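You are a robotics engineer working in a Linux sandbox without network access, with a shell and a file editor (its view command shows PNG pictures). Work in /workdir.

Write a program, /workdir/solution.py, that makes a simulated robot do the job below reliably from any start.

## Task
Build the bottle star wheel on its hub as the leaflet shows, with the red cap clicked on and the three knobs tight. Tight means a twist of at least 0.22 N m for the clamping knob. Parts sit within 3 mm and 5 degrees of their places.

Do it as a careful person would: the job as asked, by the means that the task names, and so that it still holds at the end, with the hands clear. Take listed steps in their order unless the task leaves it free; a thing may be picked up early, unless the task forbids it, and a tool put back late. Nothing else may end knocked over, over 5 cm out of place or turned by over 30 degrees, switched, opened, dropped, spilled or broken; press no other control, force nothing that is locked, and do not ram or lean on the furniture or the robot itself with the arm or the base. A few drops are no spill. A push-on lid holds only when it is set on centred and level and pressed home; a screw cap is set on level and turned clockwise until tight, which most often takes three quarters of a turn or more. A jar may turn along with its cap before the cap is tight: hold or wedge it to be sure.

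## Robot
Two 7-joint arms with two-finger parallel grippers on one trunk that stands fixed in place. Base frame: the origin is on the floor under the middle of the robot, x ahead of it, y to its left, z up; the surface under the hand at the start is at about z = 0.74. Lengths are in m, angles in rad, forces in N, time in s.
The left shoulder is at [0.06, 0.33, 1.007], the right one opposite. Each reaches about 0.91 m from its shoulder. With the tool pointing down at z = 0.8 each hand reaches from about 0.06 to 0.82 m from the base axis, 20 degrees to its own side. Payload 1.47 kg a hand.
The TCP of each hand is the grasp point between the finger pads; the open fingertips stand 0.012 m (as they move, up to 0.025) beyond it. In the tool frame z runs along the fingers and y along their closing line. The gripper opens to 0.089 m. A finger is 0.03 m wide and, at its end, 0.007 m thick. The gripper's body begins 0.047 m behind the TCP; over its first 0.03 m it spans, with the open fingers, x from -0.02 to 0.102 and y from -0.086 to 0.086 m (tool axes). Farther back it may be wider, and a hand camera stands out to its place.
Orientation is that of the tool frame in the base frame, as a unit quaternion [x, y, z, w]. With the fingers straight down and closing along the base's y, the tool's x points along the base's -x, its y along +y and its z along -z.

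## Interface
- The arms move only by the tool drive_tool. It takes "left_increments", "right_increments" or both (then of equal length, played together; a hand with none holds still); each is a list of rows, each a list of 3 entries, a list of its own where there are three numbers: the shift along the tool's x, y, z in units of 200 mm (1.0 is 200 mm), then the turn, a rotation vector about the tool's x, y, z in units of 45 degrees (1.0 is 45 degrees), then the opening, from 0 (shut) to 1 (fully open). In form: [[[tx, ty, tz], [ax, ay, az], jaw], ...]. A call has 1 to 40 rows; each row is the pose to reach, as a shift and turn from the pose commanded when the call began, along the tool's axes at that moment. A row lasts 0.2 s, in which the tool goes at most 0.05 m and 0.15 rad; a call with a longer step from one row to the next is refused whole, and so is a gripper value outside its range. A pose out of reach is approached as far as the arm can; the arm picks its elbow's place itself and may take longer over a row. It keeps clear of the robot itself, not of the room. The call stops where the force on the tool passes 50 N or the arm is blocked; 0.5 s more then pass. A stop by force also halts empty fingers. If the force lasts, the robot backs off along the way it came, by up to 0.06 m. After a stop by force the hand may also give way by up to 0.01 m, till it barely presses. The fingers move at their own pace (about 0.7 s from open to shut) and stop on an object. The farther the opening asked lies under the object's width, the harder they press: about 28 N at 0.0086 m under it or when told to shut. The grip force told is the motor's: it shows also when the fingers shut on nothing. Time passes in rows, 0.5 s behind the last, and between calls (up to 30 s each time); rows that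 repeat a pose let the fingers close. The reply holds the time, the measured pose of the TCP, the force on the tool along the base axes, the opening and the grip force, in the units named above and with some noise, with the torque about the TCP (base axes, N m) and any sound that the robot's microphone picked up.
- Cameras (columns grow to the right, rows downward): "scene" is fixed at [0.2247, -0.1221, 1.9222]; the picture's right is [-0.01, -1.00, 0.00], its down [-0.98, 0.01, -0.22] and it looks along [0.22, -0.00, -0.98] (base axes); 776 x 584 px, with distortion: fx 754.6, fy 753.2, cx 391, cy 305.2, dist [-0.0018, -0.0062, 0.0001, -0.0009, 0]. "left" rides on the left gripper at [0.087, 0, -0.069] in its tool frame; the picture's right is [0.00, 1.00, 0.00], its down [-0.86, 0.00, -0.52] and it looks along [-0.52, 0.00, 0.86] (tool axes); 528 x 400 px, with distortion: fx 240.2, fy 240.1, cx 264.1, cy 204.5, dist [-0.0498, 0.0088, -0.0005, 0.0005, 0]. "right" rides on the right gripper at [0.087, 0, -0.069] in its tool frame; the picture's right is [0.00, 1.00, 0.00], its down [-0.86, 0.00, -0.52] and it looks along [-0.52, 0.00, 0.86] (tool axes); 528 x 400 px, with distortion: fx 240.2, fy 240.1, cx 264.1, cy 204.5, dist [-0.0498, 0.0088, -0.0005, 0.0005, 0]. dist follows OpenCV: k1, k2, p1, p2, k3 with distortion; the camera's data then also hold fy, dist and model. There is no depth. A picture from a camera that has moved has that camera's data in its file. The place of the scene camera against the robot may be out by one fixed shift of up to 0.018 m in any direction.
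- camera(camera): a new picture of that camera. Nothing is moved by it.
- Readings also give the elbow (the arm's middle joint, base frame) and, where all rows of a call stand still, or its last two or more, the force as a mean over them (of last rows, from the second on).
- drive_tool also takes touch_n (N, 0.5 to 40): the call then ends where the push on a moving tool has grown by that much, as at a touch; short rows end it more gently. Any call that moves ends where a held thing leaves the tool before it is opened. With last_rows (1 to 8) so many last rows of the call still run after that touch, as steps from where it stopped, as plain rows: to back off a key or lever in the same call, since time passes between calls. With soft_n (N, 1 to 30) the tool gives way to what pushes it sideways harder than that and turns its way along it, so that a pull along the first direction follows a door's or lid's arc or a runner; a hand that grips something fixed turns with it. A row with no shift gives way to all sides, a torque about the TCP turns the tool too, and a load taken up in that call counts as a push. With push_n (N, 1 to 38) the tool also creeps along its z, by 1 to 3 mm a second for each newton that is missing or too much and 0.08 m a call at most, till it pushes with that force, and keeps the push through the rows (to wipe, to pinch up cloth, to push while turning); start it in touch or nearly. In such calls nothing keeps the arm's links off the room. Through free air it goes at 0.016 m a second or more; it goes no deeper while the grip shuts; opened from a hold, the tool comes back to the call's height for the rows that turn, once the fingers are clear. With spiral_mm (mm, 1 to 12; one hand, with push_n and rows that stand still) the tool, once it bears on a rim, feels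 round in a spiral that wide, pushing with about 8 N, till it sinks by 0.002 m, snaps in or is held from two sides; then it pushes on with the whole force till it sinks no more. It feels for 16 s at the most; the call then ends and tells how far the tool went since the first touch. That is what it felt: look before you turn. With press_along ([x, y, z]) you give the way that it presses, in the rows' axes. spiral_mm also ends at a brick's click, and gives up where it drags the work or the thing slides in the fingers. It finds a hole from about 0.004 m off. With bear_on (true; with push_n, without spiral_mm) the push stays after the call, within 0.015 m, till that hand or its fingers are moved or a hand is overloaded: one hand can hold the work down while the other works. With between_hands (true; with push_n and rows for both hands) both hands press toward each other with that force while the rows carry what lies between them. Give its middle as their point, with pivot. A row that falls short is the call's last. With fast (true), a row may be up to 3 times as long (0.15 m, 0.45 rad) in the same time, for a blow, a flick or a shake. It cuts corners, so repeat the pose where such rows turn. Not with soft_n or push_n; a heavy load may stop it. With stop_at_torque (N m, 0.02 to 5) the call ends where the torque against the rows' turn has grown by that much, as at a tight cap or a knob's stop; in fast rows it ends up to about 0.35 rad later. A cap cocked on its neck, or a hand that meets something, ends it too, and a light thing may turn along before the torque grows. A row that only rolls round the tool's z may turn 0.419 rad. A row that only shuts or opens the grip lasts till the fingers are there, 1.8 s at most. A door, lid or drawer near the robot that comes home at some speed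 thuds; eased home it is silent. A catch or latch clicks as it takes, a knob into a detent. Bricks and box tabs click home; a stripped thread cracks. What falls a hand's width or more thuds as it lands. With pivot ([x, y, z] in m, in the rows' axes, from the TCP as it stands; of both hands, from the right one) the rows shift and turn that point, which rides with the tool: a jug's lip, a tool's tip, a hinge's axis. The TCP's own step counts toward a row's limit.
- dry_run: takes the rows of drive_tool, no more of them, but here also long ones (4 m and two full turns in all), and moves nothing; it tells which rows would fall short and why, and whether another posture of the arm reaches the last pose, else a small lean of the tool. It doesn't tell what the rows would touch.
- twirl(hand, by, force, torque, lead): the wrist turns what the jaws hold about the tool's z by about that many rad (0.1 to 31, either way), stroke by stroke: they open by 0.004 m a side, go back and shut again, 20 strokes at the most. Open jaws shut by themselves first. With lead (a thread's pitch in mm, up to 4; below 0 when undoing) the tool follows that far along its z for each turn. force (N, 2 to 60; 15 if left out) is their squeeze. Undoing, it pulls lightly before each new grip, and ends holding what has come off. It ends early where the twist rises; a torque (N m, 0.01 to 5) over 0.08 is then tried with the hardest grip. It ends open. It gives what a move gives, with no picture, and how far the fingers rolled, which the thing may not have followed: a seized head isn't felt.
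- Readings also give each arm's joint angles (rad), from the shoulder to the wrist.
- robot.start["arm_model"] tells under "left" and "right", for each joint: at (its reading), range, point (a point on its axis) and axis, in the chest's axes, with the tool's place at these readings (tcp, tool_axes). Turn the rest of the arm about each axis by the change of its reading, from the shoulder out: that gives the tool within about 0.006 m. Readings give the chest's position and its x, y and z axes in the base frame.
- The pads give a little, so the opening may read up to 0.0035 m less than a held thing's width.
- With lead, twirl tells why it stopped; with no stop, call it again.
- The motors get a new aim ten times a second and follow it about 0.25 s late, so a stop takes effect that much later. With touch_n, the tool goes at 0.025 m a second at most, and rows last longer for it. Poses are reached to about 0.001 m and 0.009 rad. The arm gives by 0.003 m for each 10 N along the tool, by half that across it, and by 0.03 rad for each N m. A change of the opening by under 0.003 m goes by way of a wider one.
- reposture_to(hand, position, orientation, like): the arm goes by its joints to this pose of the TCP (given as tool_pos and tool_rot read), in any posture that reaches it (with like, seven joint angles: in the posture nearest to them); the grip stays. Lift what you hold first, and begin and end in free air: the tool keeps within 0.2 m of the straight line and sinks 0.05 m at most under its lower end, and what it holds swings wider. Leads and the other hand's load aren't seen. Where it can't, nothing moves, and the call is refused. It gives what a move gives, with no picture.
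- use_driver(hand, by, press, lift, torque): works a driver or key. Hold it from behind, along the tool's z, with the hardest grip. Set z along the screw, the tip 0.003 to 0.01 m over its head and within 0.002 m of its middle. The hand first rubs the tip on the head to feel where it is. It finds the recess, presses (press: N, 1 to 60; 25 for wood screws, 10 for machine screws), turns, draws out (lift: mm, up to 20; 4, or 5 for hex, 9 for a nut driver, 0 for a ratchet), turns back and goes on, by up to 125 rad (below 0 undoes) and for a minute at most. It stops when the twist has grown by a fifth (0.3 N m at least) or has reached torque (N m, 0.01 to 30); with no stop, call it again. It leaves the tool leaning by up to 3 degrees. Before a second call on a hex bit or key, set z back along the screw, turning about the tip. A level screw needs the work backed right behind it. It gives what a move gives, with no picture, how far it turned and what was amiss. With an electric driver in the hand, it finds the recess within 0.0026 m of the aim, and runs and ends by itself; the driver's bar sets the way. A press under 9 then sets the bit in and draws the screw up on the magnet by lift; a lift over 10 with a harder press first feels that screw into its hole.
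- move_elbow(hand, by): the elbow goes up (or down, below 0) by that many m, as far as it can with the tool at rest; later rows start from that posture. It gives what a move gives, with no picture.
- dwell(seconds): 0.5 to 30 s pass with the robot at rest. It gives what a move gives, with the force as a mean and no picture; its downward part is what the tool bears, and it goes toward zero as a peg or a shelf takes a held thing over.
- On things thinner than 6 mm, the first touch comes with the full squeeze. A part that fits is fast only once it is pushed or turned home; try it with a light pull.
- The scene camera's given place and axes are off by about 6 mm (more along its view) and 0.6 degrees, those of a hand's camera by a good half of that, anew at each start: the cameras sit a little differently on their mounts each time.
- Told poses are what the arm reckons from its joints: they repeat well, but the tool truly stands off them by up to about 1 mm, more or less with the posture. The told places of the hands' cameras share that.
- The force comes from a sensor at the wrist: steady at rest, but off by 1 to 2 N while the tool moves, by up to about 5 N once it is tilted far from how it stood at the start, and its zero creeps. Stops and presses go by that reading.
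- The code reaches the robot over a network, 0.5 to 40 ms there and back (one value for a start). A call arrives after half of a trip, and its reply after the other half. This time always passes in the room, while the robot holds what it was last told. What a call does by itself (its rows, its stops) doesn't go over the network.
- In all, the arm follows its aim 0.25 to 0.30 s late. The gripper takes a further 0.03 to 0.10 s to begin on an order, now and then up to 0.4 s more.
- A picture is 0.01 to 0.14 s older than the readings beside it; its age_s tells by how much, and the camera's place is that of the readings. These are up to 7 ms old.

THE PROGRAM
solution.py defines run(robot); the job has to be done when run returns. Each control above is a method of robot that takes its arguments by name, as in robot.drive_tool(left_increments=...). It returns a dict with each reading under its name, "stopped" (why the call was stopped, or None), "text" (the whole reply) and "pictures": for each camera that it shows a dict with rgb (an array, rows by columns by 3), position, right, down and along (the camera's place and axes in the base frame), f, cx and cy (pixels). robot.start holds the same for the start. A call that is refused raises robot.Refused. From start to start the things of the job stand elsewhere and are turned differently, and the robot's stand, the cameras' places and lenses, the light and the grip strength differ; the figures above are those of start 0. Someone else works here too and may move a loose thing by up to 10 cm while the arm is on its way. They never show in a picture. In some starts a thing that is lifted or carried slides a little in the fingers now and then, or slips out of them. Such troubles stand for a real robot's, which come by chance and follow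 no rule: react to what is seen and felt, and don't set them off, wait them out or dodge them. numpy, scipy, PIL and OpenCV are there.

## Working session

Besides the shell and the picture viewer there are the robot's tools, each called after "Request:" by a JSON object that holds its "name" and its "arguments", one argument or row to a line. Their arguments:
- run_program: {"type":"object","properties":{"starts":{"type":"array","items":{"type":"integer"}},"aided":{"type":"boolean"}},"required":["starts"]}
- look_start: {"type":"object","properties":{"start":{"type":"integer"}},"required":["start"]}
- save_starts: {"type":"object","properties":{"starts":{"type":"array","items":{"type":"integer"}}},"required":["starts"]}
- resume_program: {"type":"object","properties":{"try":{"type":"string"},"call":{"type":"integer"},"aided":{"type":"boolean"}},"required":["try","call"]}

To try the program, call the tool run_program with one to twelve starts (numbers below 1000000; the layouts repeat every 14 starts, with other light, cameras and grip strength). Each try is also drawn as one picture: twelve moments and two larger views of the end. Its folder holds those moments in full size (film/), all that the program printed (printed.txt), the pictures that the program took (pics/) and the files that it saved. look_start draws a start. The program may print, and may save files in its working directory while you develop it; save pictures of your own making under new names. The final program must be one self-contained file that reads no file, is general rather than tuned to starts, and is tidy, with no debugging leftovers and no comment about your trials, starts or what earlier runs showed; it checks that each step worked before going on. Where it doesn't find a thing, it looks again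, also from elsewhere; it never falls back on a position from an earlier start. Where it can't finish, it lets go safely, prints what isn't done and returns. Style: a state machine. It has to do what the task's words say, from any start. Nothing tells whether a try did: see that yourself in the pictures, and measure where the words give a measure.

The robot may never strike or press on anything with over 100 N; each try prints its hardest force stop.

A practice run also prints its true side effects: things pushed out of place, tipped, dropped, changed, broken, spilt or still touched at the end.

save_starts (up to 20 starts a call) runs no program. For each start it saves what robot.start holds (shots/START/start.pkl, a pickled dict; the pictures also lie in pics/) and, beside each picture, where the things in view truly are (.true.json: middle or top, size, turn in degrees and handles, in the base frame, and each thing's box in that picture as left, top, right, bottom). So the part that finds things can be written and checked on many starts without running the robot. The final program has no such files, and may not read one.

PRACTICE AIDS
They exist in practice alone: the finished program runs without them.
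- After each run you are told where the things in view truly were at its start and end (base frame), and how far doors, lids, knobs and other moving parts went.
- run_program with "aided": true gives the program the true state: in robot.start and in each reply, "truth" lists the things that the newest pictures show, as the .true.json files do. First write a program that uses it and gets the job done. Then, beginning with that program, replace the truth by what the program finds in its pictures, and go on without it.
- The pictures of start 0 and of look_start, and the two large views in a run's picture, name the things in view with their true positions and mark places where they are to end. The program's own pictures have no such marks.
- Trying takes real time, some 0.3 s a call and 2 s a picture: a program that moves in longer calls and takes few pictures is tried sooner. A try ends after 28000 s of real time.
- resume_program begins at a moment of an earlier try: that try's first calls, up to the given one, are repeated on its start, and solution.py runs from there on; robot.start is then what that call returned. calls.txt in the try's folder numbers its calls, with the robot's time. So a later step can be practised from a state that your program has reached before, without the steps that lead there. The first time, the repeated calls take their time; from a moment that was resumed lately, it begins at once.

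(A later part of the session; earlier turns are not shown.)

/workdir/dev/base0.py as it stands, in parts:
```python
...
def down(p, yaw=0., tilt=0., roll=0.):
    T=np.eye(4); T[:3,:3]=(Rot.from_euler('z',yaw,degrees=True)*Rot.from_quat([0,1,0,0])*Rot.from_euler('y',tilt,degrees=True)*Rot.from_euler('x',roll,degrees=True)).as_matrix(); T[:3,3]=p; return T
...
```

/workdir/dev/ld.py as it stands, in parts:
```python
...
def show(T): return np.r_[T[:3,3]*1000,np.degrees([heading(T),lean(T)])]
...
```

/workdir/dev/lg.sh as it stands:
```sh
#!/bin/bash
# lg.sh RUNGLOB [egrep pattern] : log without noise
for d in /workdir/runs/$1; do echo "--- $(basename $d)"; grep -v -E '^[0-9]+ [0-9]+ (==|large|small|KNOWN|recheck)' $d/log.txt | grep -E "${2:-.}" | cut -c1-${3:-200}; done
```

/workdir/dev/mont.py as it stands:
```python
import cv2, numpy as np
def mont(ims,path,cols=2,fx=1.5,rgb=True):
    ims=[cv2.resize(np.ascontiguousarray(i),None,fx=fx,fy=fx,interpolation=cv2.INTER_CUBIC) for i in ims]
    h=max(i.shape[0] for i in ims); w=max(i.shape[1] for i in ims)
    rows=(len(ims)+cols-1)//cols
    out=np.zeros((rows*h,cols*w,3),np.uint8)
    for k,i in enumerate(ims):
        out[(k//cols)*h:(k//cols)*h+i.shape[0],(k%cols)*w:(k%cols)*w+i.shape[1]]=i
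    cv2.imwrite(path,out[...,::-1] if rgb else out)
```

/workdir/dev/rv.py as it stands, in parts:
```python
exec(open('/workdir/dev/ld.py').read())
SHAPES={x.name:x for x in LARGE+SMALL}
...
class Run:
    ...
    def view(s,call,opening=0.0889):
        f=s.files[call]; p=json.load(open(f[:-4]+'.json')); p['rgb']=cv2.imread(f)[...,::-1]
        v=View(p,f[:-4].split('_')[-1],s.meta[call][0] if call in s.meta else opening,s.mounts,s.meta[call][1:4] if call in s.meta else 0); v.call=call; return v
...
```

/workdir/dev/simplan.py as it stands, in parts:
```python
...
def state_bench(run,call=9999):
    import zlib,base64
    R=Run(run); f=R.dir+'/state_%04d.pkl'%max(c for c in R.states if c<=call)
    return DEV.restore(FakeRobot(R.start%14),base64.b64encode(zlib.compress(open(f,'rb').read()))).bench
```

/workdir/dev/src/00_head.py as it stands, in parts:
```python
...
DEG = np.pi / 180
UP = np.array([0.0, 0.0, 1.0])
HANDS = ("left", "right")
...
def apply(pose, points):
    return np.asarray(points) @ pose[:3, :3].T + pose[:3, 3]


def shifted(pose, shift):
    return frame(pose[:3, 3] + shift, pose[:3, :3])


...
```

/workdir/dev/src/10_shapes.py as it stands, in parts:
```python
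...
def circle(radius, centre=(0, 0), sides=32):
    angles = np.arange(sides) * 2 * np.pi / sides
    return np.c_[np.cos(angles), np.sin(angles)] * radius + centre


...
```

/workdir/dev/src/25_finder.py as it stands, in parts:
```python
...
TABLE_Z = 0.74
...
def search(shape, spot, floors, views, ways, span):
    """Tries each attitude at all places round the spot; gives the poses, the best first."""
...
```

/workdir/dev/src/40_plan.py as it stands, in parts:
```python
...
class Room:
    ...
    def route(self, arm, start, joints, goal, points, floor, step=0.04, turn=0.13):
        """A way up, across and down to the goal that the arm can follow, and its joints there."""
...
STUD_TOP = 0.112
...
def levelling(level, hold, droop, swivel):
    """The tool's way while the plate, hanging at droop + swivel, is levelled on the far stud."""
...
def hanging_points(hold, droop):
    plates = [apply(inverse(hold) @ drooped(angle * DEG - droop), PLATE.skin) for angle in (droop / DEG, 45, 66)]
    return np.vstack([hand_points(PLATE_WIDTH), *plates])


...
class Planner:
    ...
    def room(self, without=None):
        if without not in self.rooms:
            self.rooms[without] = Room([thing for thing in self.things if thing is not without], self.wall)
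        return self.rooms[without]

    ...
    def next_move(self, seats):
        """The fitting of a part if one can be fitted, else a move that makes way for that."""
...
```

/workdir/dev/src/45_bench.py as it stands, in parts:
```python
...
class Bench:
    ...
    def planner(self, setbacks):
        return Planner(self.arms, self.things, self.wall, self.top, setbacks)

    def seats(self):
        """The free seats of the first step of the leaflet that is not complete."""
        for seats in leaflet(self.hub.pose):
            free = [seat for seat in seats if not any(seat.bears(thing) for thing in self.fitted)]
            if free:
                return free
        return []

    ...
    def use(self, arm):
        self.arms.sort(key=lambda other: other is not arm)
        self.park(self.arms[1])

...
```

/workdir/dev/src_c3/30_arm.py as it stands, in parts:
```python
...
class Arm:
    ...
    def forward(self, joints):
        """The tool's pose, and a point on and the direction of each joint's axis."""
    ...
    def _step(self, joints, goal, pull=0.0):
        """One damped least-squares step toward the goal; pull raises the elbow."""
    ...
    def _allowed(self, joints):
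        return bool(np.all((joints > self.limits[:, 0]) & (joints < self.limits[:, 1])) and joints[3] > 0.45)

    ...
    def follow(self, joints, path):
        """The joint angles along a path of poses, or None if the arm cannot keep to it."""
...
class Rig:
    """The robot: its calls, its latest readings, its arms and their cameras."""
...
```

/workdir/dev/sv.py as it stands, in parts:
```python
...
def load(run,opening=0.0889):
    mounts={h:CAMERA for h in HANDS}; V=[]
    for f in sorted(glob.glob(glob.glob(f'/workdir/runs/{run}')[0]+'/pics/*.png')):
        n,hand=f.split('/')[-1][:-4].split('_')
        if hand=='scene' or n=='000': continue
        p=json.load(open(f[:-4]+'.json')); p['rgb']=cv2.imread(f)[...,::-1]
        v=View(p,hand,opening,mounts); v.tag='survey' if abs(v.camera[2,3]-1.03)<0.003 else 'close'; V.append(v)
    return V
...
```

```bash
cd /workdir; cat > dev/dry1.py <<'E'
import pickle,re,collections
out,st=pickle.load(open('/workdir/runs/022_start0/dry.pkl','rb'))
c=collections.Counter(re.sub(r'-?\d+(\.\d+)?','#',o['text'])[:330] for o in out)
for k,v in c.most_common(14): print(v,repr(k))
print([o['text'] for o in out if 'every' not in o['text']][:2])
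import numpy as np
np.set_printoptions(precision=3,suppress=True)
for h in ('left','right'):
    m=st['arm_model'][h]; print(h); print(np.array(m['range']).T); print(np.array(m['point'])); print(np.array(m['axis'])); print(m['at'], m.keys())
E
python3 dev/dry1.py
```

```text
712 'every row is in reach'
11 'left hand would fall short: row #, #, #, #, #, #, #, #, #, #, #, #, #, # (row #: the arm would meet the other arm; short by # m and # rad; no clear posture reaches the last pose from here)'
8 'left hand would fall short: row #, #, #, #, #, #, #, #, #, #, #, #, #, #, #, #, # (row #: the arm would meet the other arm; short by # m and # rad; no clear posture reaches the last pose from here)'
7 'left hand would fall short: row #, #, #, # (row #: the arm would meet the other arm; short by # m and # rad; no clear posture reaches the last pose from here; it does with the tool turned by [#, #, #] rad about the base axes)'
7 'right hand would fall short: row #, #, #, #, #, #, # (row #: the arm is stretched; short by # m and # rad; no clear posture reaches the last pose from here)'
7 'right hand would fall short: row #, #, #, #, # (row #: joint #, # at its end (# is at the shoulder); short by # m and # rad; another posture of the arm reaches the last pose)'
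7 'right hand would fall short: row #, #, # (row #: the arm would meet the other arm; short by # m and # rad; no clear posture reaches the last pose from here; it does with the tool turned by [#, #, #] rad about the base axes)'
7 'right hand would fall short: row #, #, #, #, #, #, #, #, # (row #: the arm would meet the other arm; short by # m and # rad; no clear posture reaches the last pose from here)'
6 'left hand would fall short: row #, #, #, #, #, #, #, #, # (row #: the arm would meet the other arm; short by # m and # rad; no clear posture reaches the last pose from here)'
6 'left hand would fall short: row #, #, #, # (row #: the arm is stretched; short by # m and # rad; no clear posture reaches the last pose from here; it does with the tool turned by [#, #, #] rad about the base axes)'
5 'left hand would fall short: row # (row #: the arm would meet the other arm; short by # m and # rad; no clear posture reaches the last pose from here; it does with the tool turned by [#, #, #] rad about the base axes)'
5 'left hand would fall short: row #, #, #, #, #, #, #, #, # (row #: the arm is stretched; short by # m and # rad; no clear posture reaches the last pose from here)'
5 'left hand would fall short: row #, #, #, #, #, #, #, #, #, #, #, #, # (row #: the arm would meet the other arm; short by # m and # rad; no clear posture reaches the last pose from here)'
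5 'right hand would fall short: row #, #, #, #, # (row #: the arm is stretched; short by # m and # rad; no clear posture reaches the last pose from here; it does with the tool turned by [#, #, #] rad about the base axes)'
['left hand would fall short: row 32, 33, 34, 35, 36, 37, 38, 39, 40 (row 32: the arm would meet the other arm; short by 0.022 m and 0.07 rad; no clear posture reaches the last pose from here)', 'left hand would fall short: row 40 (row 40: the arm would meet the other arm; short by 0.012 m and 0.035 rad; no clear posture reaches the last pose from here; it does with the tool turned by [-0.192, 0.035, -0.175] rad about the base axes)']
left
[[-3.054 -2.025 -3.054 -0.052 -3.054 -1.658 -3.054]
 [ 3.054  2.059  3.054  3.159  3.054  3.107  3.054]]
[[0.06  0.33  0.   ]
 [0.06  0.33  0.   ]
 [0.039 0.341 0.292]
 [0.084 0.315 0.296]
 [0.386 0.137 0.292]
 [0.386 0.137 0.292]
 [0.452 0.098 0.195]]
[[ 0.     0.    -1.   ]
 [ 0.465  0.885  0.   ]
 [ 0.073 -0.038 -0.997]
 [ 0.507  0.862  0.004]
 [-0.839  0.492  0.234]
 [ 0.506  0.863  0.   ]
 [-0.001  0.     1.   ]]
[0.48311, -0.08255, 0.04852, 1.8888, 0.00401, 1.33448, -2.61223] dict_keys(['at', 'range', 'point', 'axis', 'slides', 'tcp', 'tool_axes'])
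right
[[-3.054 -2.025 -3.054 -0.052 -3.054 -1.658 -3.054]
 [ 3.054  2.059  3.054  3.159  3.054  3.107  3.054]]
[[ 0.06  -0.33   0.   ]
 [ 0.06  -0.33   0.   ]
 [ 0.057 -0.536  0.208]
 [ 0.099 -0.514  0.231]
 [ 0.373 -0.316  0.326]
 [ 0.373 -0.316  0.326]
 [ 0.428 -0.264  0.229]]
[[ 0.     0.     1.   ]
 [-1.     0.015  0.   ]
 [-0.011 -0.704  0.71 ]
 [-0.604  0.571  0.556]
 [ 0.727  0.681  0.091]
 [-0.684  0.73  -0.001]
 [ 0.001  0.    -1.   ]]
[1.55544, -0.78086, -0.91124, 2.00713, -0.59324, 1.66103, -2.38936] dict_keys(['at', 'range', 'point', 'axis', 'slides', 'tcp', 'tool_axes'])
```

```bash
cd /workdir; cat > dev/dry2.py <<'E'
exec(open('/workdir/dev/ld.py').read())
import re,collections
out,st=pickle.load(open('/workdir/runs/022_start0/dry.pkl','rb'))
class FR:
    start=pickle.load(open('/workdir/shots/0/start.pkl','rb'))
rig=Rig(FR); arms={a.hand:a for a in rig.arms}
D=[]; why=collections.Counter()
for o in out:
    arm=arms[o['hand']]; j=o['joints'][HANDS.index(o['hand'])]; m=re.search(r'\(row (\d+): ([^;]*);',o['text'])
    first=int(m.group(1))-1 if m else 99; reason=re.sub(r'\d','#',m.group(2)) if m else ''
    why[reason]+=1
    for k,g in enumerate(o['path']):
        for _ in range(4): j,e=arm._step(j,g)
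        if k>first: break
        D.append((o['hand'],j.copy(),reason if k==first else '',e,o['joints'][1-HANDS.index(o['hand'])],k==first-1,len(D)))
print(why)
pickle.dump(D,open('/workdir/dev/cache/dry.pkl','wb'))
import matplotlib; matplotlib.use('Agg'); import matplotlib.pyplot as plt
fig,ax=plt.subplots(2,3,figsize=(17,13))
for row,h in enumerate(HANDS):
    arm=arms[h]
    for col,rs in enumerate(('other arm','stretched','itself|own|trunk|joint')):
        a=ax[row,col]; a.set_title(h+' '+rs); a.set_aspect('equal')
        for d in D:
            if d[0]==h and d[2] and re.search(rs,d[2]):
                T,p,_=arm.forward(d[1]); P=np.vstack([p[[0,3,4,6]],T[:3,3]]); a.plot(-P[:,1],P[:,0],'-',lw=.5); a.plot(-P[-1,1],P[-1,0],'k.')
        other=arms[HANDS[1-row]]; T,p,_=other.forward([d for d in D if d[0]==h][0][4]); P=np.vstack([p[[0,2,3,4,6]],T[:3,3]]); a.plot(-P[:,1],P[:,0],'r-',lw=3)
plt.tight_layout(); plt.savefig('/workdir/view/dry.png',dpi=75)
E
python3 dev/dry2.py
```

```text
Counter({'': 712, 'the arm would meet the other arm': 136, 'the arm is stretched': 73, "the arm would meet the robot's body": 70, 'joint #, # at its end (# is at the shoulder)': 47, 'joint # at its end (# is at the shoulder)': 2})Traceback (most recent call last):
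  File "/workdir/dev/dry2.py", line 18, in <module>
    import matplotlib; matplotlib.use('Agg'); import matplotlib.pyplot as plt
    ^^^^^^^^^^^^^^^^^
ModuleNotFoundError: No module named 'matplotlib'
```

```bash
cd /workdir; python3 - <<'E'
s=open('dev/dry2.py').read(); s=s[:s.index('import matplotlib')]
s+='''
ims=[]
for row,h in enumerate(HANDS):
    arm=arms[h]
    for col,rs in enumerate(('other arm','body','stretched')):
        im=np.full((330,520,3),255,np.uint8); px=lambda P:np.int32(np.c_[260-P[:,1]*330,230-P[:,0]*330])
        cv2.putText(im,h+' '+rs,(5,15),0,.5,(0,0,0))
        for d in D:
            if d[0]==h and d[2] and re.search(rs,d[2]):
                T,p,_=arm.forward(d[1]); P=np.vstack([p[[0,3,4,6]],T[:3,3]]); cv2.polylines(im,[px(P)],False,tuple(int(x) for x in np.random.randint(60,220,3)),1,cv2.LINE_AA); cv2.circle(im,tuple(px(P)[-1].tolist()),2,(0,0,0),-1)
        other=arms[HANDS[1-row]]; T,p,_=other.forward([d for d in D if d[0]==h][0][4]); P=np.vstack([p[[0,2,3,4,6]],T[:3,3]]); cv2.polylines(im,[px(P)],False,(0,0,255),2)
        ims.append(im)
cv2.imwrite('/workdir/view/dry.png',np.vstack([np.hstack(ims[:3]),np.hstack(ims[3:])]))
for rs in ('stretched','at its end'):
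  print(rs)
  for d in [d for d in D if rs in d[2]][::6]: print(d[0],d[1],'%.4f'%d[3])
'''
open('dev/dry2.py','w').write(s)
E
python3 dev/dry2.py
```

```text
Counter({'': 712, 'the arm would meet the other arm': 136, 'the arm is stretched': 73, "the arm would meet the robot's body": 70, 'joint #, # at its end (# is at the shoulder)': 47, 'joint # at its end (# is at the shoulder)': 2})
stretched
left [ 1.12  1.1   0.48  0.66 -0.43  1.44  1.19] 0.0112
left [ 0.95  1.07  0.58  0.48 -0.17  1.77  1.26] 0.0042
left [ 0.95  1.22  0.45  0.5   0.06  1.36 -1.4 ] 0.0131
left [ 1.13  1.35  0.4   0.33 -0.4   1.49 -1.96] 0.0210
left [ 1.08  1.14  0.22  0.4  -0.2   1.61  1.76] 0.0021
right [-1.91 -1.41  2.54  0.2   1.02  1.91  0.91] 0.0074
right [-1.8  -1.21  2.26  0.33  0.82  1.7   0.7 ] 0.0033
right [ 1.05  1.57  0.8   0.31  0.12  0.75 -1.23] 0.0045
right [-1.46 -1.06  1.92  0.65  1.    1.78  1.44] 0.0130
right [ 1.3   1.18  0.14  0.37 -0.13  1.59  0.65] 0.0027
right [ 1.31  1.13  0.01  0.56 -0.01  1.45  2.04] 0.0128
right [ 1.28  0.97  0.2   0.63 -0.17  1.54  0.27] 0.0096
right [ 1.26  1.25  0.12  0.3  -0.11  1.59  0.33] 0.0116
at its end
left [-0.86 -0.76  0.33  2.84  0.26  1.05  1.05] 0.0000
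left [-0.77 -0.27 -0.13  2.2   0.25  1.43  0.85] 0.0000
left [-0.79 -1.02  0.21  2.61  0.37  1.65  1.09] 0.0000
left [-0.59 -0.83  0.17  2.65  0.13  1.32  1.34] 0.0000
right [-1.52 -0.73  0.5   2.49  0.34  1.34  0.61] 0.0000
right [-1.37 -1.12  1.09  2.8   0.64  0.98  0.85] 0.0000
right [ 0.54 -0.9  -1.17  2.25 -0.83  1.44 -3.51] 0.0000
right [-0.53 -0.83 -0.41  2.59 -0.3   1.35  1.  ] 0.0000
right [-0.42 -0.55 -0.18  2.83 -0.12  0.86  1.35] 0.0000
```

View /workdir/view/dry.png

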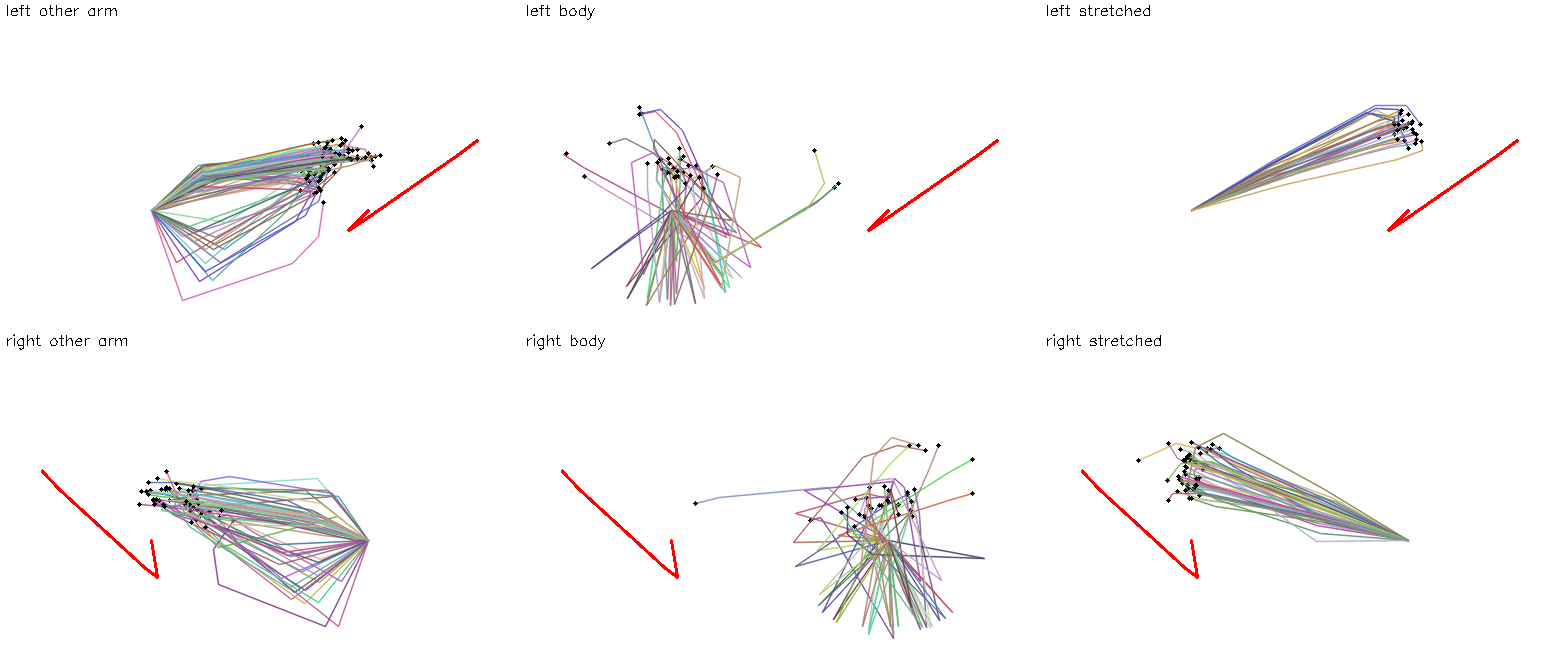

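```bash
cd /workdir; cat > dev/dry3.py <<'E'
exec(open('/workdir/dev/ld.py').read())
import re,collections
RUN=sys.argv[1]
out,st=pickle.load(open(f'/workdir/runs/{RUN}/dry.pkl','rb'))
class FR:
    start=pickle.load(open('/workdir/shots/0/start.pkl','rb'))
rig=Rig(FR); arms={a.hand:a for a in rig.arms}
rows=[]
for n,o in enumerate(out):
    arm=arms[o['hand']]; other=arms[HANDS[1-HANDS.index(o['hand'])]]; j=o['joints'][HANDS.index(o['hand'])]; m=re.search(r'\(row (\d+): ([^;]*);',o['text'])
    first=int(m.group(1))-1 if m else 99; reason=m.group(2) if m else ''
    ok=True
    for k,g in enumerate(o['path']):
        for _ in range(3): j,e=arm._step(j,g)
        if k>first: break
        ok=ok and e<0.003 and arm._allowed(j) and j[5]>0.3 and abs(j[2])<1.2
        T,p,_=arm.forward(j)
        spine=np.vstack([apply(g,[(0,0,0),(0,0,-.12),(0,0,-.247)])]); cam=apply(g,[(0.089,0,-.08)])
        d=lambda P,a:np.linalg.norm((P-a.shoulder)[:,:2],axis=1).min()
        rows.append((n,k,reason if k==first else '',ok,d(spine,arm),d(cam,arm),d(spine,other),d(cam,other),d(p[[4]],other),g[2,3],j.copy(),o['hand'],np.linalg.norm(g[:3,3]-.247*g[:3,2]-arm.shoulder)))
pickle.dump(rows,open('/workdir/dev/cache/dry.pkl','wb'))
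for rs in ('other arm','body','stretched','at its end'):
    F=[r for r in rows if rs in r[2] and r[3]]; print(rs,len(F),'of',len([r for r in rows if rs in r[2]]))
    if rs=='other arm':
        for h in HANDS: print(h,np.sort([r[6] for r in F if r[11]==h]).round(3)*1000)
    elif rs=='body':
        for r in F: print('  own spine %.0f cam %.0f z %.2f'%(r[4]*1e3,r[5]*1e3,r[9]),r[10])
    else:
        for r in F[:30]: print('  ',r[2][:12],'own %.0f wrist %.3f z %.2f'%(r[4]*1e3,r[12],r[9]),r[10],r[1])
G=[r for r in rows if not r[2] and r[3]]
print('ok min other',np.percentile([r[6] for r in G],[0,.1,.5,1,2])*1000,'own',np.percentile([r[4] for r in G],[0,.1,.5,1,2])*1000)
E
python3 dev/dry3.py 022_start0
```

```text
other arm 84 of 136
left [133. 143. 150. 150. 156. 158. 158. 160. 161. 161. 161. 162. 164. 164. 166. 167. 168. 168. 169. 169. 170. 170. 171. 171. 173. 174. 175. 175. 176. 178. 181. 182. 182. 183. 183.
 186. 186. 190. 191. 191. 195. 195. 195. 198. 198. 203. 208. 212. 212. 214. 216. 218. 219. 223. 226. 231. 232. 239. 240. 246.]
right [ 85.  86. 108. 113. 115. 115. 124. 133. 133. 136. 146. 149. 157. 158. 158. 158. 159. 162. 165. 175. 180. 181. 188. 198.]
body 59 of 70
  own spine 252 cam 301 z 1.00 [-1.13 -0.94  0.49  2.65  0.1   1.22  1.08]
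  own spine 360 cam 433 z 1.00 [-0.97 -0.35 -0.12  2.28  0.01  1.26  0.77]
  own spine 156 cam 154 z 0.98 [-0.66 -1.38  0.38  2.8   0.5   1.74  1.27]
  own spine 155 cam 116 z 0.97 [-0.56 -1.58  0.52  2.78  0.55  1.89  1.41]
  own spine 302 cam 318 z 1.02 [-0.94 -0.81  0.66  2.46  0.14  1.29  1.28]
  own spine 305 cam 316 z 1.00 [-0.97 -0.83  0.76  2.5   0.16  1.24  1.33]
  own spine 104 cam 176 z 0.98 [ 0.01 -1.51  0.07  2.85  0.07  1.8  -0.98]
  own spine 103 cam 201 z 0.93 [-0.36 -1.22  0.22  2.9   0.25  1.76  0.14]
  own spine 112 cam 192 z 1.02 [-0.02 -1.19  0.18  2.68 -0.08  1.84 -0.92]
  own spine 126 cam 152 z 1.03 [ 0.03 -1.33 -0.1   2.69 -0.1   1.78 -1.41]
  own spine 120 cam 119 z 0.94 [ 0.24 -0.92 -0.71  2.84  0.08  1.66 -2.25]
  own spine 113 cam 200 z 0.93 [-0.24 -1.57  0.11  3.01  0.11  1.71 -0.46]
  own spine 145 cam 84 z 0.96 [-0.49 -1.77  0.56  2.85  0.77  1.94  2.04]
  own spine 142 cam 55 z 0.99 [-1.1  -1.59  0.46  2.76  0.49  1.93  2.11]
  own spine 125 cam 160 z 1.01 [ 0.13 -1.35 -0.03  2.74 -0.03  1.75 -1.42]
  own spine 117 cam 120 z 1.02 [-0.84 -1.78  0.67  2.69  0.25  1.87  1.  ]
  own spine 120 cam 175 z 0.93 [-0.65 -1.19  0.1   2.94  0.36  1.75  0.65]
  own spine 150 cam 166 z 0.95 [ 0.59 -1.28  0.3   2.96 -0.22  1.54 -1.38]
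  own spine 93 cam 86 z 0.98 [-0.41 -1.35  0.96  2.64  0.21  1.99  1.91]
  own spine 281 cam 359 z 1.03 [-0.83 -0.72 -0.27  2.44 -0.18  1.41  0.78]
  own spine 325 cam 341 z 1.00 [-0.52 -0.53  0.19  2.42  0.1   1.25  1.43]
  own spine 104 cam 165 z 1.00 [ 0.31 -1.71  0.36  2.81  0.3   1.85  0.5 ]
  own spine 77 cam 68 z 1.02 [-0.81 -1.62  0.02  2.85  0.36  1.66  2.24]
  own spine 147 cam 78 z 0.95 [-0.29 -1.46  0.4   2.89  0.4   1.7   2.12]
  own spine 149 cam 163 z 0.98 [-0.56 -1.31  0.16  2.83  0.16  1.62  1.48]
  own spine 99 cam 96 z 0.92 [-1.21 -0.79  0.79  2.75  0.4   1.88  2.89]
  own spine 176 cam 92 z 0.94 [ 0.07 -1.43  0.58  2.87  0.58  1.66  2.2 ]
  own spine 159 cam 77 z 0.91 [ 0.05 -1.4  -0.44  3.02 -0.44  1.51 -2.43]
  own spine 44 cam 16 z 1.03 [ 0.93 -1.72 -0.03  2.81 -0.19  1.77 -2.69]
  own spine 112 cam 186 z 0.96 [-0.58 -1.54  0.17  2.93  0.17  1.75 -1.08]
  own spine 107 cam 86 z 0.99 [-1.76 -1.86  0.47  2.66  0.42  2.4   2.24]
  own spine 107 cam 180 z 0.98 [-0.81 -1.51  0.07  2.87  0.07  1.78 -0.94]
  own spine 288 cam 299 z 1.03 [-1.4  -1.43  0.95  2.5   0.5   1.39  0.87]
  own spine 113 cam 199 z 0.93 [-0.51 -1.64  0.3   2.99  0.31  1.78 -0.79]
  own spine 293 cam 310 z 1.01 [-1.26 -0.95  0.73  2.44  0.58  1.51  0.93]
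  own spine 148 cam 185 z 0.94 [-1.21 -1.55  0.5   2.9   0.51  1.76  0.7 ]
  own spine 132 cam 166 z 0.98 [-1.99 -1.81  0.69  2.72  0.35  2.82  2.55]
  own spine 130 cam 149 z 0.98 [-0.2  -1.4   0.12  2.85  0.12  1.69 -1.88]
  own spine 111 cam 184 z 0.95 [-0.68 -1.75  0.41  2.91  0.44  1.96 -0.04]
  own spine 352 cam 405 z 1.01 [-1.49 -0.52  0.57  2.32  0.28  1.29  0.76]
  own spine 126 cam 75 z 0.96 [ 0.36 -1.47  0.12  2.95  0.09  1.58 -2.76]
  own spine 162 cam 78 z 0.92 [ 0.11 -1.27 -0.02  3.   -0.02  1.41 -2.91]
  own spine 150 cam 181 z 0.96 [-0.27 -1.34  0.18  2.9   0.17  1.57 -1.71]
  own spine 106 cam 66 z 1.00 [ 0.43 -1.47  0.13  2.78  0.13  1.83 -2.77]
  own spine 290 cam 364 z 1.04 [-1.55 -0.71  0.35  2.39  0.23  1.43  0.44]
  own spine 121 cam 149 z 1.01 [ 0.09 -1.45  0.26  2.74  0.18  1.8  -2.01]
  own spine 156 cam 71 z 0.96 [ 0.47 -1.48 -0.48  2.83 -0.49  1.75 -2.23]
  own spine 172 cam 83 z 0.91 [ 0.3  -1.45 -0.62  2.96 -0.61  1.6  -2.43]
  own spine 98 cam 177 z 0.98 [ 0.73 -1.53  0.03  2.85  0.03  1.82 -0.73]
  own spine 136 cam 78 z 0.96 [ 0.36 -1.6  -0.46  2.87 -0.48  1.85 -1.79]
  own spine 109 cam 198 z 0.95 [ 0.47 -1.55  0.02  2.96  0.02  1.74 -0.11]
  own spine 121 cam 83 z 0.81 [ 0.44 -0.68 -0.7   3.02 -0.31  1.18 -2.66]
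  own spine 111 cam 194 z 0.95 [-0.25 -1.59 -0.2   2.96 -0.21  1.76  0.83]
  own spine 300 cam 302 z 0.99 [-0.53 -0.57  0.55  2.51 -0.32  1.29  1.9 ]
  own spine 112 cam 181 z 0.96 [ 0.67 -1.57  0.25  2.9   0.25  1.81  0.44]
  own spine 324 cam 358 z 1.00 [-0.27 -0.53 -0.18  2.42 -0.1   1.24  1.4 ]
  own spine 169 cam 142 z 0.93 [ 0.06 -1.25  0.24  2.94  0.23  1.45  1.89]
  own spine 82 cam 191 z 0.99 [ 0.28 -0.98 -0.17  2.7  -0.17  1.98 -0.06]
  own spine 117 cam 116 z 0.93 [ 0.76 -0.87 -0.63  2.82  0.08  1.67 -2.33]
stretched 0 of 73
at its end 40 of 49
   joint 2, 7 a own 254 wrist 0.291 z 0.90 [-0.86 -0.76  0.33  2.84  0.26  1.05  1.05] 34
   joint 2, 7 a own 290 wrist 0.331 z 0.92 [-1.05 -0.59  0.06  2.71  0.04  1.02  0.78] 25
   joint 2, 7 a own 207 wrist 0.301 z 0.98 [-1.19 -1.01  0.    2.75  0.    1.4   0.67] 33
   joint 2, 7 a own 221 wrist 0.289 z 0.95 [-0.72 -1.04  0.45  2.8   0.39  1.36  1.18] 16
   joint 2, 7 a own 193 wrist 0.263 z 0.94 [-0.84 -1.14  0.33  2.88  0.3   1.39  1.  ] 21
   joint 2, 7 a own 348 wrist 0.457 z 1.00 [-0.77 -0.27 -0.13  2.2   0.25  1.43  0.85] 23
   joint 2, 7 a own 294 wrist 0.318 z 0.87 [-0.95 -0.47  0.13  2.77  0.1   0.86  0.88] 25
   joint 2, 7 a own 256 wrist 0.322 z 0.95 [-0.76 -0.86  0.45  2.7   0.35  1.26  1.27] 22
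   joint 2, 7 a own 295 wrist 0.340 z 0.92 [-0.71 -0.69  0.63  2.67  0.32  1.08  1.4 ] 33
   joint 2, 7 a own 181 wrist 0.267 z 0.96 [-0.9  -1.19  0.29  2.85  0.27  1.47  0.97] 22
   joint 2, 7 a own 235 wrist 0.278 z 0.91 [-0.93 -0.86  0.32  2.87  0.27  1.12  1.09] 16
   joint 2, 7 a own 198 wrist 0.328 z 1.02 [-0.79 -1.02  0.21  2.61  0.37  1.65  1.09] 25
   joint 2, 7 a own 269 wrist 0.322 z 0.94 [-0.59 -0.71  0.22  2.72  0.16  1.12  1.42] 22
   joint 2, 7 a own 324 wrist 0.357 z 0.91 [-0.25 -0.47  0.4   2.63  0.22  0.96  1.77] 19
   joint 2, 7 a own 243 wrist 0.311 z 0.95 [-0.53 -0.86  0.24  2.74  0.19  1.25  1.4 ] 20
   joint 2, 7 a own 250 wrist 0.336 z 0.99 [-0.59 -0.83  0.17  2.65  0.13  1.32  1.34] 23
   joint 2, 7 a own 308 wrist 0.342 z 0.91 [-0.73 -0.5   0.06  2.68  0.04  0.96  1.06] 27
   joint 2, 7 a own 378 wrist 0.436 z 0.98 [-0.73 -0.31 -0.07  2.33 -0.02  1.12  1.01] 32
   joint 2, 7 a own 226 wrist 0.287 z 0.91 [-0.65 -0.76 -0.08  2.83  0.19  1.18  1.04] 28
   joint 2, 7 a own 258 wrist 0.324 z 0.96 [-1.34 -0.99  0.66  2.67  0.55  1.38  0.78] 16
   joint 2, 7 a own 279 wrist 0.362 z 0.99 [-1.26 -1.03  0.74  2.52  0.62  1.52  1.01] 21
   joint 2, 7 a own 296 wrist 0.381 z 1.00 [-1.52 -0.73  0.5   2.49  0.34  1.34  0.61] 22
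   joint 2, 7 a own 172 wrist 0.284 z 0.99 [-1.3  -1.36  0.46  2.74  0.46  1.72  0.63] 21
   joint 2, 7 a own 407 wrist 0.459 z 0.97 [-1.44 -0.26  0.62  2.25  0.17  1.11  0.88] 32
   joint 2, 7 a own 200 wrist 0.312 z 1.00 [-1.44 -1.16  0.43  2.68  0.39  1.59  0.55] 21
   joint 2, 7 a own 273 wrist 0.298 z 0.90 [-1.37 -1.12  1.09  2.8   0.64  0.98  0.85] 23
   joint 2, 7 a own 234 wrist 0.290 z 0.93 [-1.09 -1.24  0.77  2.76  0.72  1.52  0.96] 18
   joint 2, 7 a own 265 wrist 0.334 z 0.96 [-1.35 -0.92  0.63  2.64  0.54  1.39  0.77] 16
   joint 2, 7 a own 209 wrist 0.287 z 0.96 [-1.32 -1.19  0.54  2.78  0.5   1.5   0.61] 19
   joint 2, 7 a own 231 wrist 0.288 z 0.93 [-0.19 -0.88  0.03  2.83  0.02  1.19  1.62] 21
ok min other [ 97.   149.36 178.03 196.41 221.07] own [ 52.78 114.63 137.01 153.96 173.3 ]
```

```bash
cd /workdir; dev/lg.sh '021_start56' '.' 240 | grep -v 'TEXT reposture_to' | sed 's/clock:.*//' | awk '$1>=150 && $1<=262' | head -60; grep -E '^(16[0-9]) ' runs/021_start56/calls.txt | cut -c1-200
```

```text
150 290   landed [461.92 4.13 773.84] F [ 0.4 -0.1 0.5] Tq [0.03 0.03 0.01] op 18.5 28.3 stopped in row 7 (right hand): the force on the tool changed by as much as was asked; the 
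150 290   above table -0.275
154 293   set down [ 0.36 -0.37 0.08 0.89 2.35 24.04] 0.686
154 293 PLAN right star plate [574.9 119.8 757.6 -52. 0. ] -> [ 529.7 -150.1 778.2 -60. 0. ] seat w 28 droop 55 tool [643.2 32.4 780.4 128. 180. ] tilt 0.00621
158 302   seen [ 0.32 -0.58 0.62 2.13 1.25 -1.4 ] 0.738 [0.75]
161 306   gripped [643.62 31.23 780.74] F [-0.5 0. 0.3] Tq [ 0.1 -0.03 0.08] op 28.1 28.1 None
163 311   swivel 0.101 [ 0.04 -0.1 0.27 -0.92 0. -1.17] [0.6] op 28.1
164 315     TEXT drive_tool ['stops so far: 1, the hardest at 51 N'] ['stops so far']
164 315 NOT ARRIVED stopped in row 15 (right hand): the force on the tool passed its limit at 51 N (the readings are from after the stop); the commanded pose is now the measured one [ 543.1 -173.6 1016. 119.9 125. ] [ 550. -183.5 1081.3 116
164 315 TROUBLE the right arm did not arrive: stopped in row 15 (right hand): the force on the tool passed its limit at 51 N (the readings are from after the stop); the commanded pose is now the measured one 
165 316     TEXT drive_tool ['stops so far: 1, the hardest at 51 N'] ['stops so far']
166 320     TEXT drive_tool ['stops so far: 1, the hardest at 51 N'] ['stops so far']
166 320    MISS [-2.73 1.38 -3.09 -1.01 8.04 1.14] [ 0.82 0.99 0.14 0.79 -1.03 1.67 -1.26] 
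167 322     TEXT drive_tool ['stops so far: 1, the hardest at 51 N'] ['stops so far']
168 322     TEXT drive_tool ['stops so far: 1, the hardest at 51 N'] ['stops so far']
169 324     TEXT drive_tool ['stops so far: 1, the hardest at 51 N'] ['stops so far']
170 325     TEXT drive_tool ['stops so far: 1, the hardest at 51 N'] ['stops so far']
171 328     TEXT drive_tool ['stops so far: 1, the hardest at 51 N'] ['stops so far']
173 332     TEXT drive_tool ['stops so far: 1, the hardest at 51 N'] ['stops so far']
175 337     TEXT drive_tool ['stops so far: 1, the hardest at 51 N'] ['stops so far']
176 337 reposture right [ 0.64 0.8 -0.1 0.88 0.1 1.46 1.77] [-0.8 -0.49 -0. 2.18 -0. 1.45 -1.59]
177 339     TEXT drive_tool ['stops so far: 1, the hardest at 51 N'] ['stops so far']
179 345     TEXT drive_tool ['stops so far: 1, the hardest at 51 N'] ['stops so far']
180 348     TEXT drive_tool ['stops so far: 1, the hardest at 51 N'] ['stops so far']
182 350     TEXT drive_tool ['stops so far: 1, the hardest at 51 N'] ['stops so far']
184 352     TEXT drive_tool ['stops so far: 1, the hardest at 51 N'] ['stops so far']
186 354     TEXT drive_tool ['stops so far: 1, the hardest at 51 N'] ['stops so far']
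188 355     TEXT drive_tool ['stops so far: 1, the hardest at 51 N'] ['stops so far']
190 357     TEXT drive_tool ['stops so far: 1, the hardest at 51 N'] ['stops so far']
192 359     TEXT drive_tool ['stops so far: 1, the hardest at 51 N'] ['stops so far']
194 361     TEXT drive_tool ['stops so far: 1, the hardest at 51 N'] ['stops so far']
196 363     TEXT drive_tool ['stops so far: 1, the hardest at 51 N'] ['stops so far']
198 365     TEXT drive_tool ['stops so far: 1, the hardest at 51 N'] ['stops so far']
200 366     TEXT drive_tool ['stops so far: 1, the hardest at 51 N'] ['stops so far']
201 366 reposture left [-0.38 -0.48 -0.53 2.58 0.22 1.06 -1.84] [-1.04 -0.34 0.01 2.09 0.41 1.54 -1.95]
202 368     TEXT drive_tool ['stops so far: 1, the hardest at 51 N'] ['stops so far']
204 371     TEXT drive_tool ['stops so far: 1, the hardest at 51 N'] ['stops so far']
206 373     TEXT drive_tool ['stops so far: 1, the hardest at 51 N'] ['stops so far']
208 376     TEXT drive_tool ['stops so far: 1, the hardest at 51 N'] ['stops so far']
210 378     TEXT drive_tool ['stops so far: 1, the hardest at 51 N'] ['stops so far']
211 381     TEXT drive_tool ['stops so far: 1, the hardest at 51 N'] ['stops so far']
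213 384     TEXT drive_tool ['stops so far: 1, the hardest at 51 N'] ['stops so far']
215 385     TEXT drive_tool ['stops so far: 1, the hardest at 51 N'] ['stops so far']
217 387     TEXT drive_tool ['stops so far: 1, the hardest at 51 N'] ['stops so far']
219 389     TEXT drive_tool ['stops so far: 1, the hardest at 51 N'] ['stops so far']
221 390     TEXT drive_tool ['stops so far: 1, the hardest at 51 N'] ['stops so far']
223 392     TEXT drive_tool ['stops so far: 1, the hardest at 51 N'] ['stops so far']
225 394     TEXT drive_tool ['stops so far: 1, the hardest at 51 N'] ['stops so far']
227 396     TEXT drive_tool ['stops so far: 1, the hardest at 51 N'] ['stops so far']
229 397     TEXT drive_tool ['stops so far: 1, the hardest at 51 N'] ['stops so far']
231 399     TEXT drive_tool ['stops so far: 1, the hardest at 51 N'] ['stops so far']
233 401     TEXT drive_tool ['stops so far: 1, the hardest at 51 N'] ['stops so far']
235 403     TEXT drive_tool ['stops so far: 1, the hardest at 51 N'] ['stops so far']
236 403 reposture right [-0.67 0.52 -0.74 1.59 0.67 1.5 -2.42] [-1.23 -0.12 0.02 1.94 0.44 1.2 -1.35]
237 404     TEXT drive_tool ['stops so far: 1, the hardest at 51 N'] ['stops so far']
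239 408     TEXT drive_tool ['stops so far: 1, the hardest at 51 N'] ['stops so far']
240 408 examine pad [338.2 104.9 747.3 -9.7 61.8] 0.683
240 408 reposture right [-1.27 0.43 -0.06 1.64 0.53 1.02 -1.59] [ 0.81 0.01 0. 1.7 0.15 1.53 -2.16]
241 439     TEXT drive_tool ['stops so far: 1, the hardest at 51 N'] ['stops so far']
243 445     TEXT drive_tool ['stops so far: 1, the hardest at 51 N'] ['stops so far']
160 305.2 s drive_tool
161 306.1 s drive_tool
162 311.3 s drive_tool
163 311.3 s camera
164 315.4 s drive_tool
165 316.1 s drive_tool
166 320.0 s drive_tool
167 321.6 s drive_tool
168 322.5 s drive_tool
169 323.8 s drive_tool
```

View /workdir/runs/021_start56/film.png

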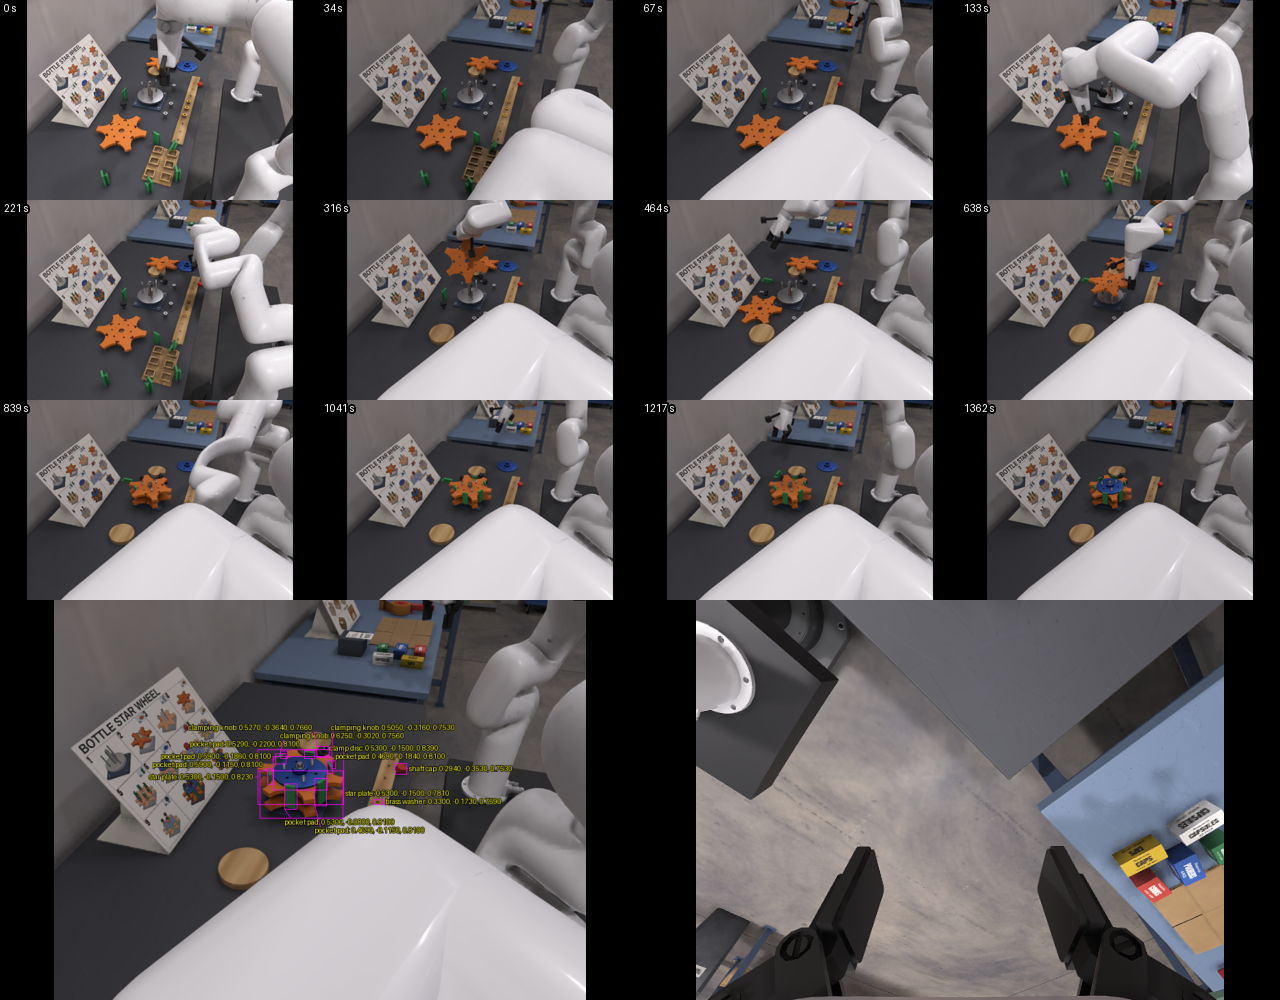

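```bash
cd /workdir; cat > dev/t56.py <<'E'
_n=__name__; __name__='x'; exec(open('/workdir/dev/simplan.py').read())
R=Run('021_start56'); b=state_bench('021_start56',154); plan=b.planner(0).next_move(b.seats()); arm=plan.arm
print(arm.hand,show(plan.thing.pose),show(plan.goal), R.meta[163])
j=R.meta[163][4:]; start=arm.forward(j)[0]; print('start',show(start), show(R.view(163).tool))
level=shifted(plan.goal,UP*(TABLE_Z+STUD_TOP-plan.goal[2,3])); down=levelling(level,plan.hold,plan.droop,60*DEG-plan.droop)
path,jj=b.room(plan.thing).route(arm,R.view(163).tool,j,down[0],hanging_points(plan.hold,plan.droop),0,0.024,0.078)
for k,(p,q) in enumerate(zip(path,arm.follow(j,path))): print(k+1,show(p).round(),q,'elbow',(arm.forward(q)[1][3]*1e3).round())
v=R.view(163); cv2.imwrite('/workdir/view/a.png',v.rgb[::-1,::-1,::-1])
E
python3 dev/t56.py; grep -A3 -E '^16[45] ' runs/021_start56/log.txt | cut -c1-500 | grep -v TEXT | head -5; ls runs/021_start56/film
```

```text
right [574.87 119.84 757.65 -52.01   0.01] [ 529.67 -150.11  778.23  -59.98    0.  ] [ 0.03 -0.   -0.   -0.    0.84  0.99  0.1   0.79 -1.    1.65 -1.27]
start [633.16  46.34 971.68 128.32 125.14] [632.78  45.43 971.48 128.23 125.12]
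1 [625.  26. 979. 127. 125.] [ 0.81  0.86  0.11  0.98 -1.    1.62 -1.21] elbow [ 233. -140. 1158.]
2 [616.   6. 983. 127. 125.] [ 0.78  0.76  0.12  1.12 -1.    1.59 -1.17] elbow [ 226. -156. 1182.]
3 [608. -14. 987. 126. 125.] [ 0.76  0.68  0.12  1.25 -0.99  1.57 -1.14] elbow [ 219. -170. 1202.]
4 [ 600.  -34. 1003.  125.  125.] [ 0.74  0.6   0.12  1.34 -0.99  1.56 -1.13] elbow [ 209. -185. 1220.]
5 [ 592.  -54. 1021.  124.  125.] [ 0.72  0.52  0.12  1.42 -0.98  1.56 -1.14] elbow [ 198. -200. 1236.]
6 [ 584.  -74. 1039.  124.  125.] [ 0.71  0.44  0.12  1.48 -0.97  1.56 -1.15] elbow [ 187. -214. 1250.]
7 [ 576.  -94. 1049.  123.  125.] [ 0.69  0.37  0.12  1.56 -0.96  1.55 -1.15] elbow [ 176. -227. 1261.]
8 [ 568. -114. 1067.  122.  125.] [ 0.67  0.3   0.11  1.61 -0.96  1.56 -1.17] elbow [ 163. -241. 1272.]
9 [ 559. -134. 1083.  122.  125.] [ 0.66  0.23  0.1   1.66 -0.95  1.56 -1.19] elbow [ 150. -254. 1280.]
10 [ 551. -154. 1083.  121.  125.] [ 0.64  0.17  0.1   1.73 -0.95  1.54 -1.18] elbow [ 138. -265. 1287.]
11 [ 543. -173. 1083.  120.  125.] [ 0.63  0.11  0.09  1.8  -0.95  1.52 -1.18] elbow [ 126. -276. 1292.]
12 [ 543. -173. 1061.  120.  125.] [ 0.62  0.13  0.09  1.85 -0.95  1.49 -1.14] elbow [ 130. -274. 1291.]
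13 [ 543. -173. 1038.  120.  125.] [ 0.62  0.14  0.08  1.88 -0.96  1.45 -1.09] elbow [ 134. -272. 1289.]
14 [ 543. -173. 1015.  120.  125.] [ 0.62  0.17  0.08  1.91 -0.97  1.42 -1.05] elbow [ 139. -268. 1287.]
164 315 NOT ARRIVED stopped in row 15 (right hand): the force on the tool passed its limit at 51 N (the readings are from after the stop); the commanded pose is now the measured one [ 543.1 -173.6 1016. 119.9 125. ] [ 550. -183.5 1081.3 116.2 123.7] [ 0.58 0.11 0.12 1.82 -0.98 1.51 -1.14]
164 315 TROUBLE the right arm did not arrive: stopped in row 15 (right hand): the force on the tool passed its limit at 51 N (the readings are from after the stop); the commanded pose is now the measured one 
164 315 == recover
165 316 == put_back
166 320    MISS [-2.73 1.38 -3.09 -1.01 8.04 1.14] [ 0.82 0.99 0.14 0.79 -1.03 1.67 -1.26] clock: 320.0|left_tool_pos: [0.2694, 0.66, 1.0807]|left_tool_rot: [0.924, -0.383, -0.002, -0.001]|left_contact_force: [-0.1, 0.1, 0.2]|left_wrist_torque: [-0.02, -0.02, 0.0]|left_opening: 0.0888|left_
00_0s.png
01_34s.png
02_67s.png
03_133s.png
04_221s.png
05_316s.png
06_464s.png
07_638s.png
08_839s.png
09_1041s.png
10_1217s.png
11_1362s.png
```

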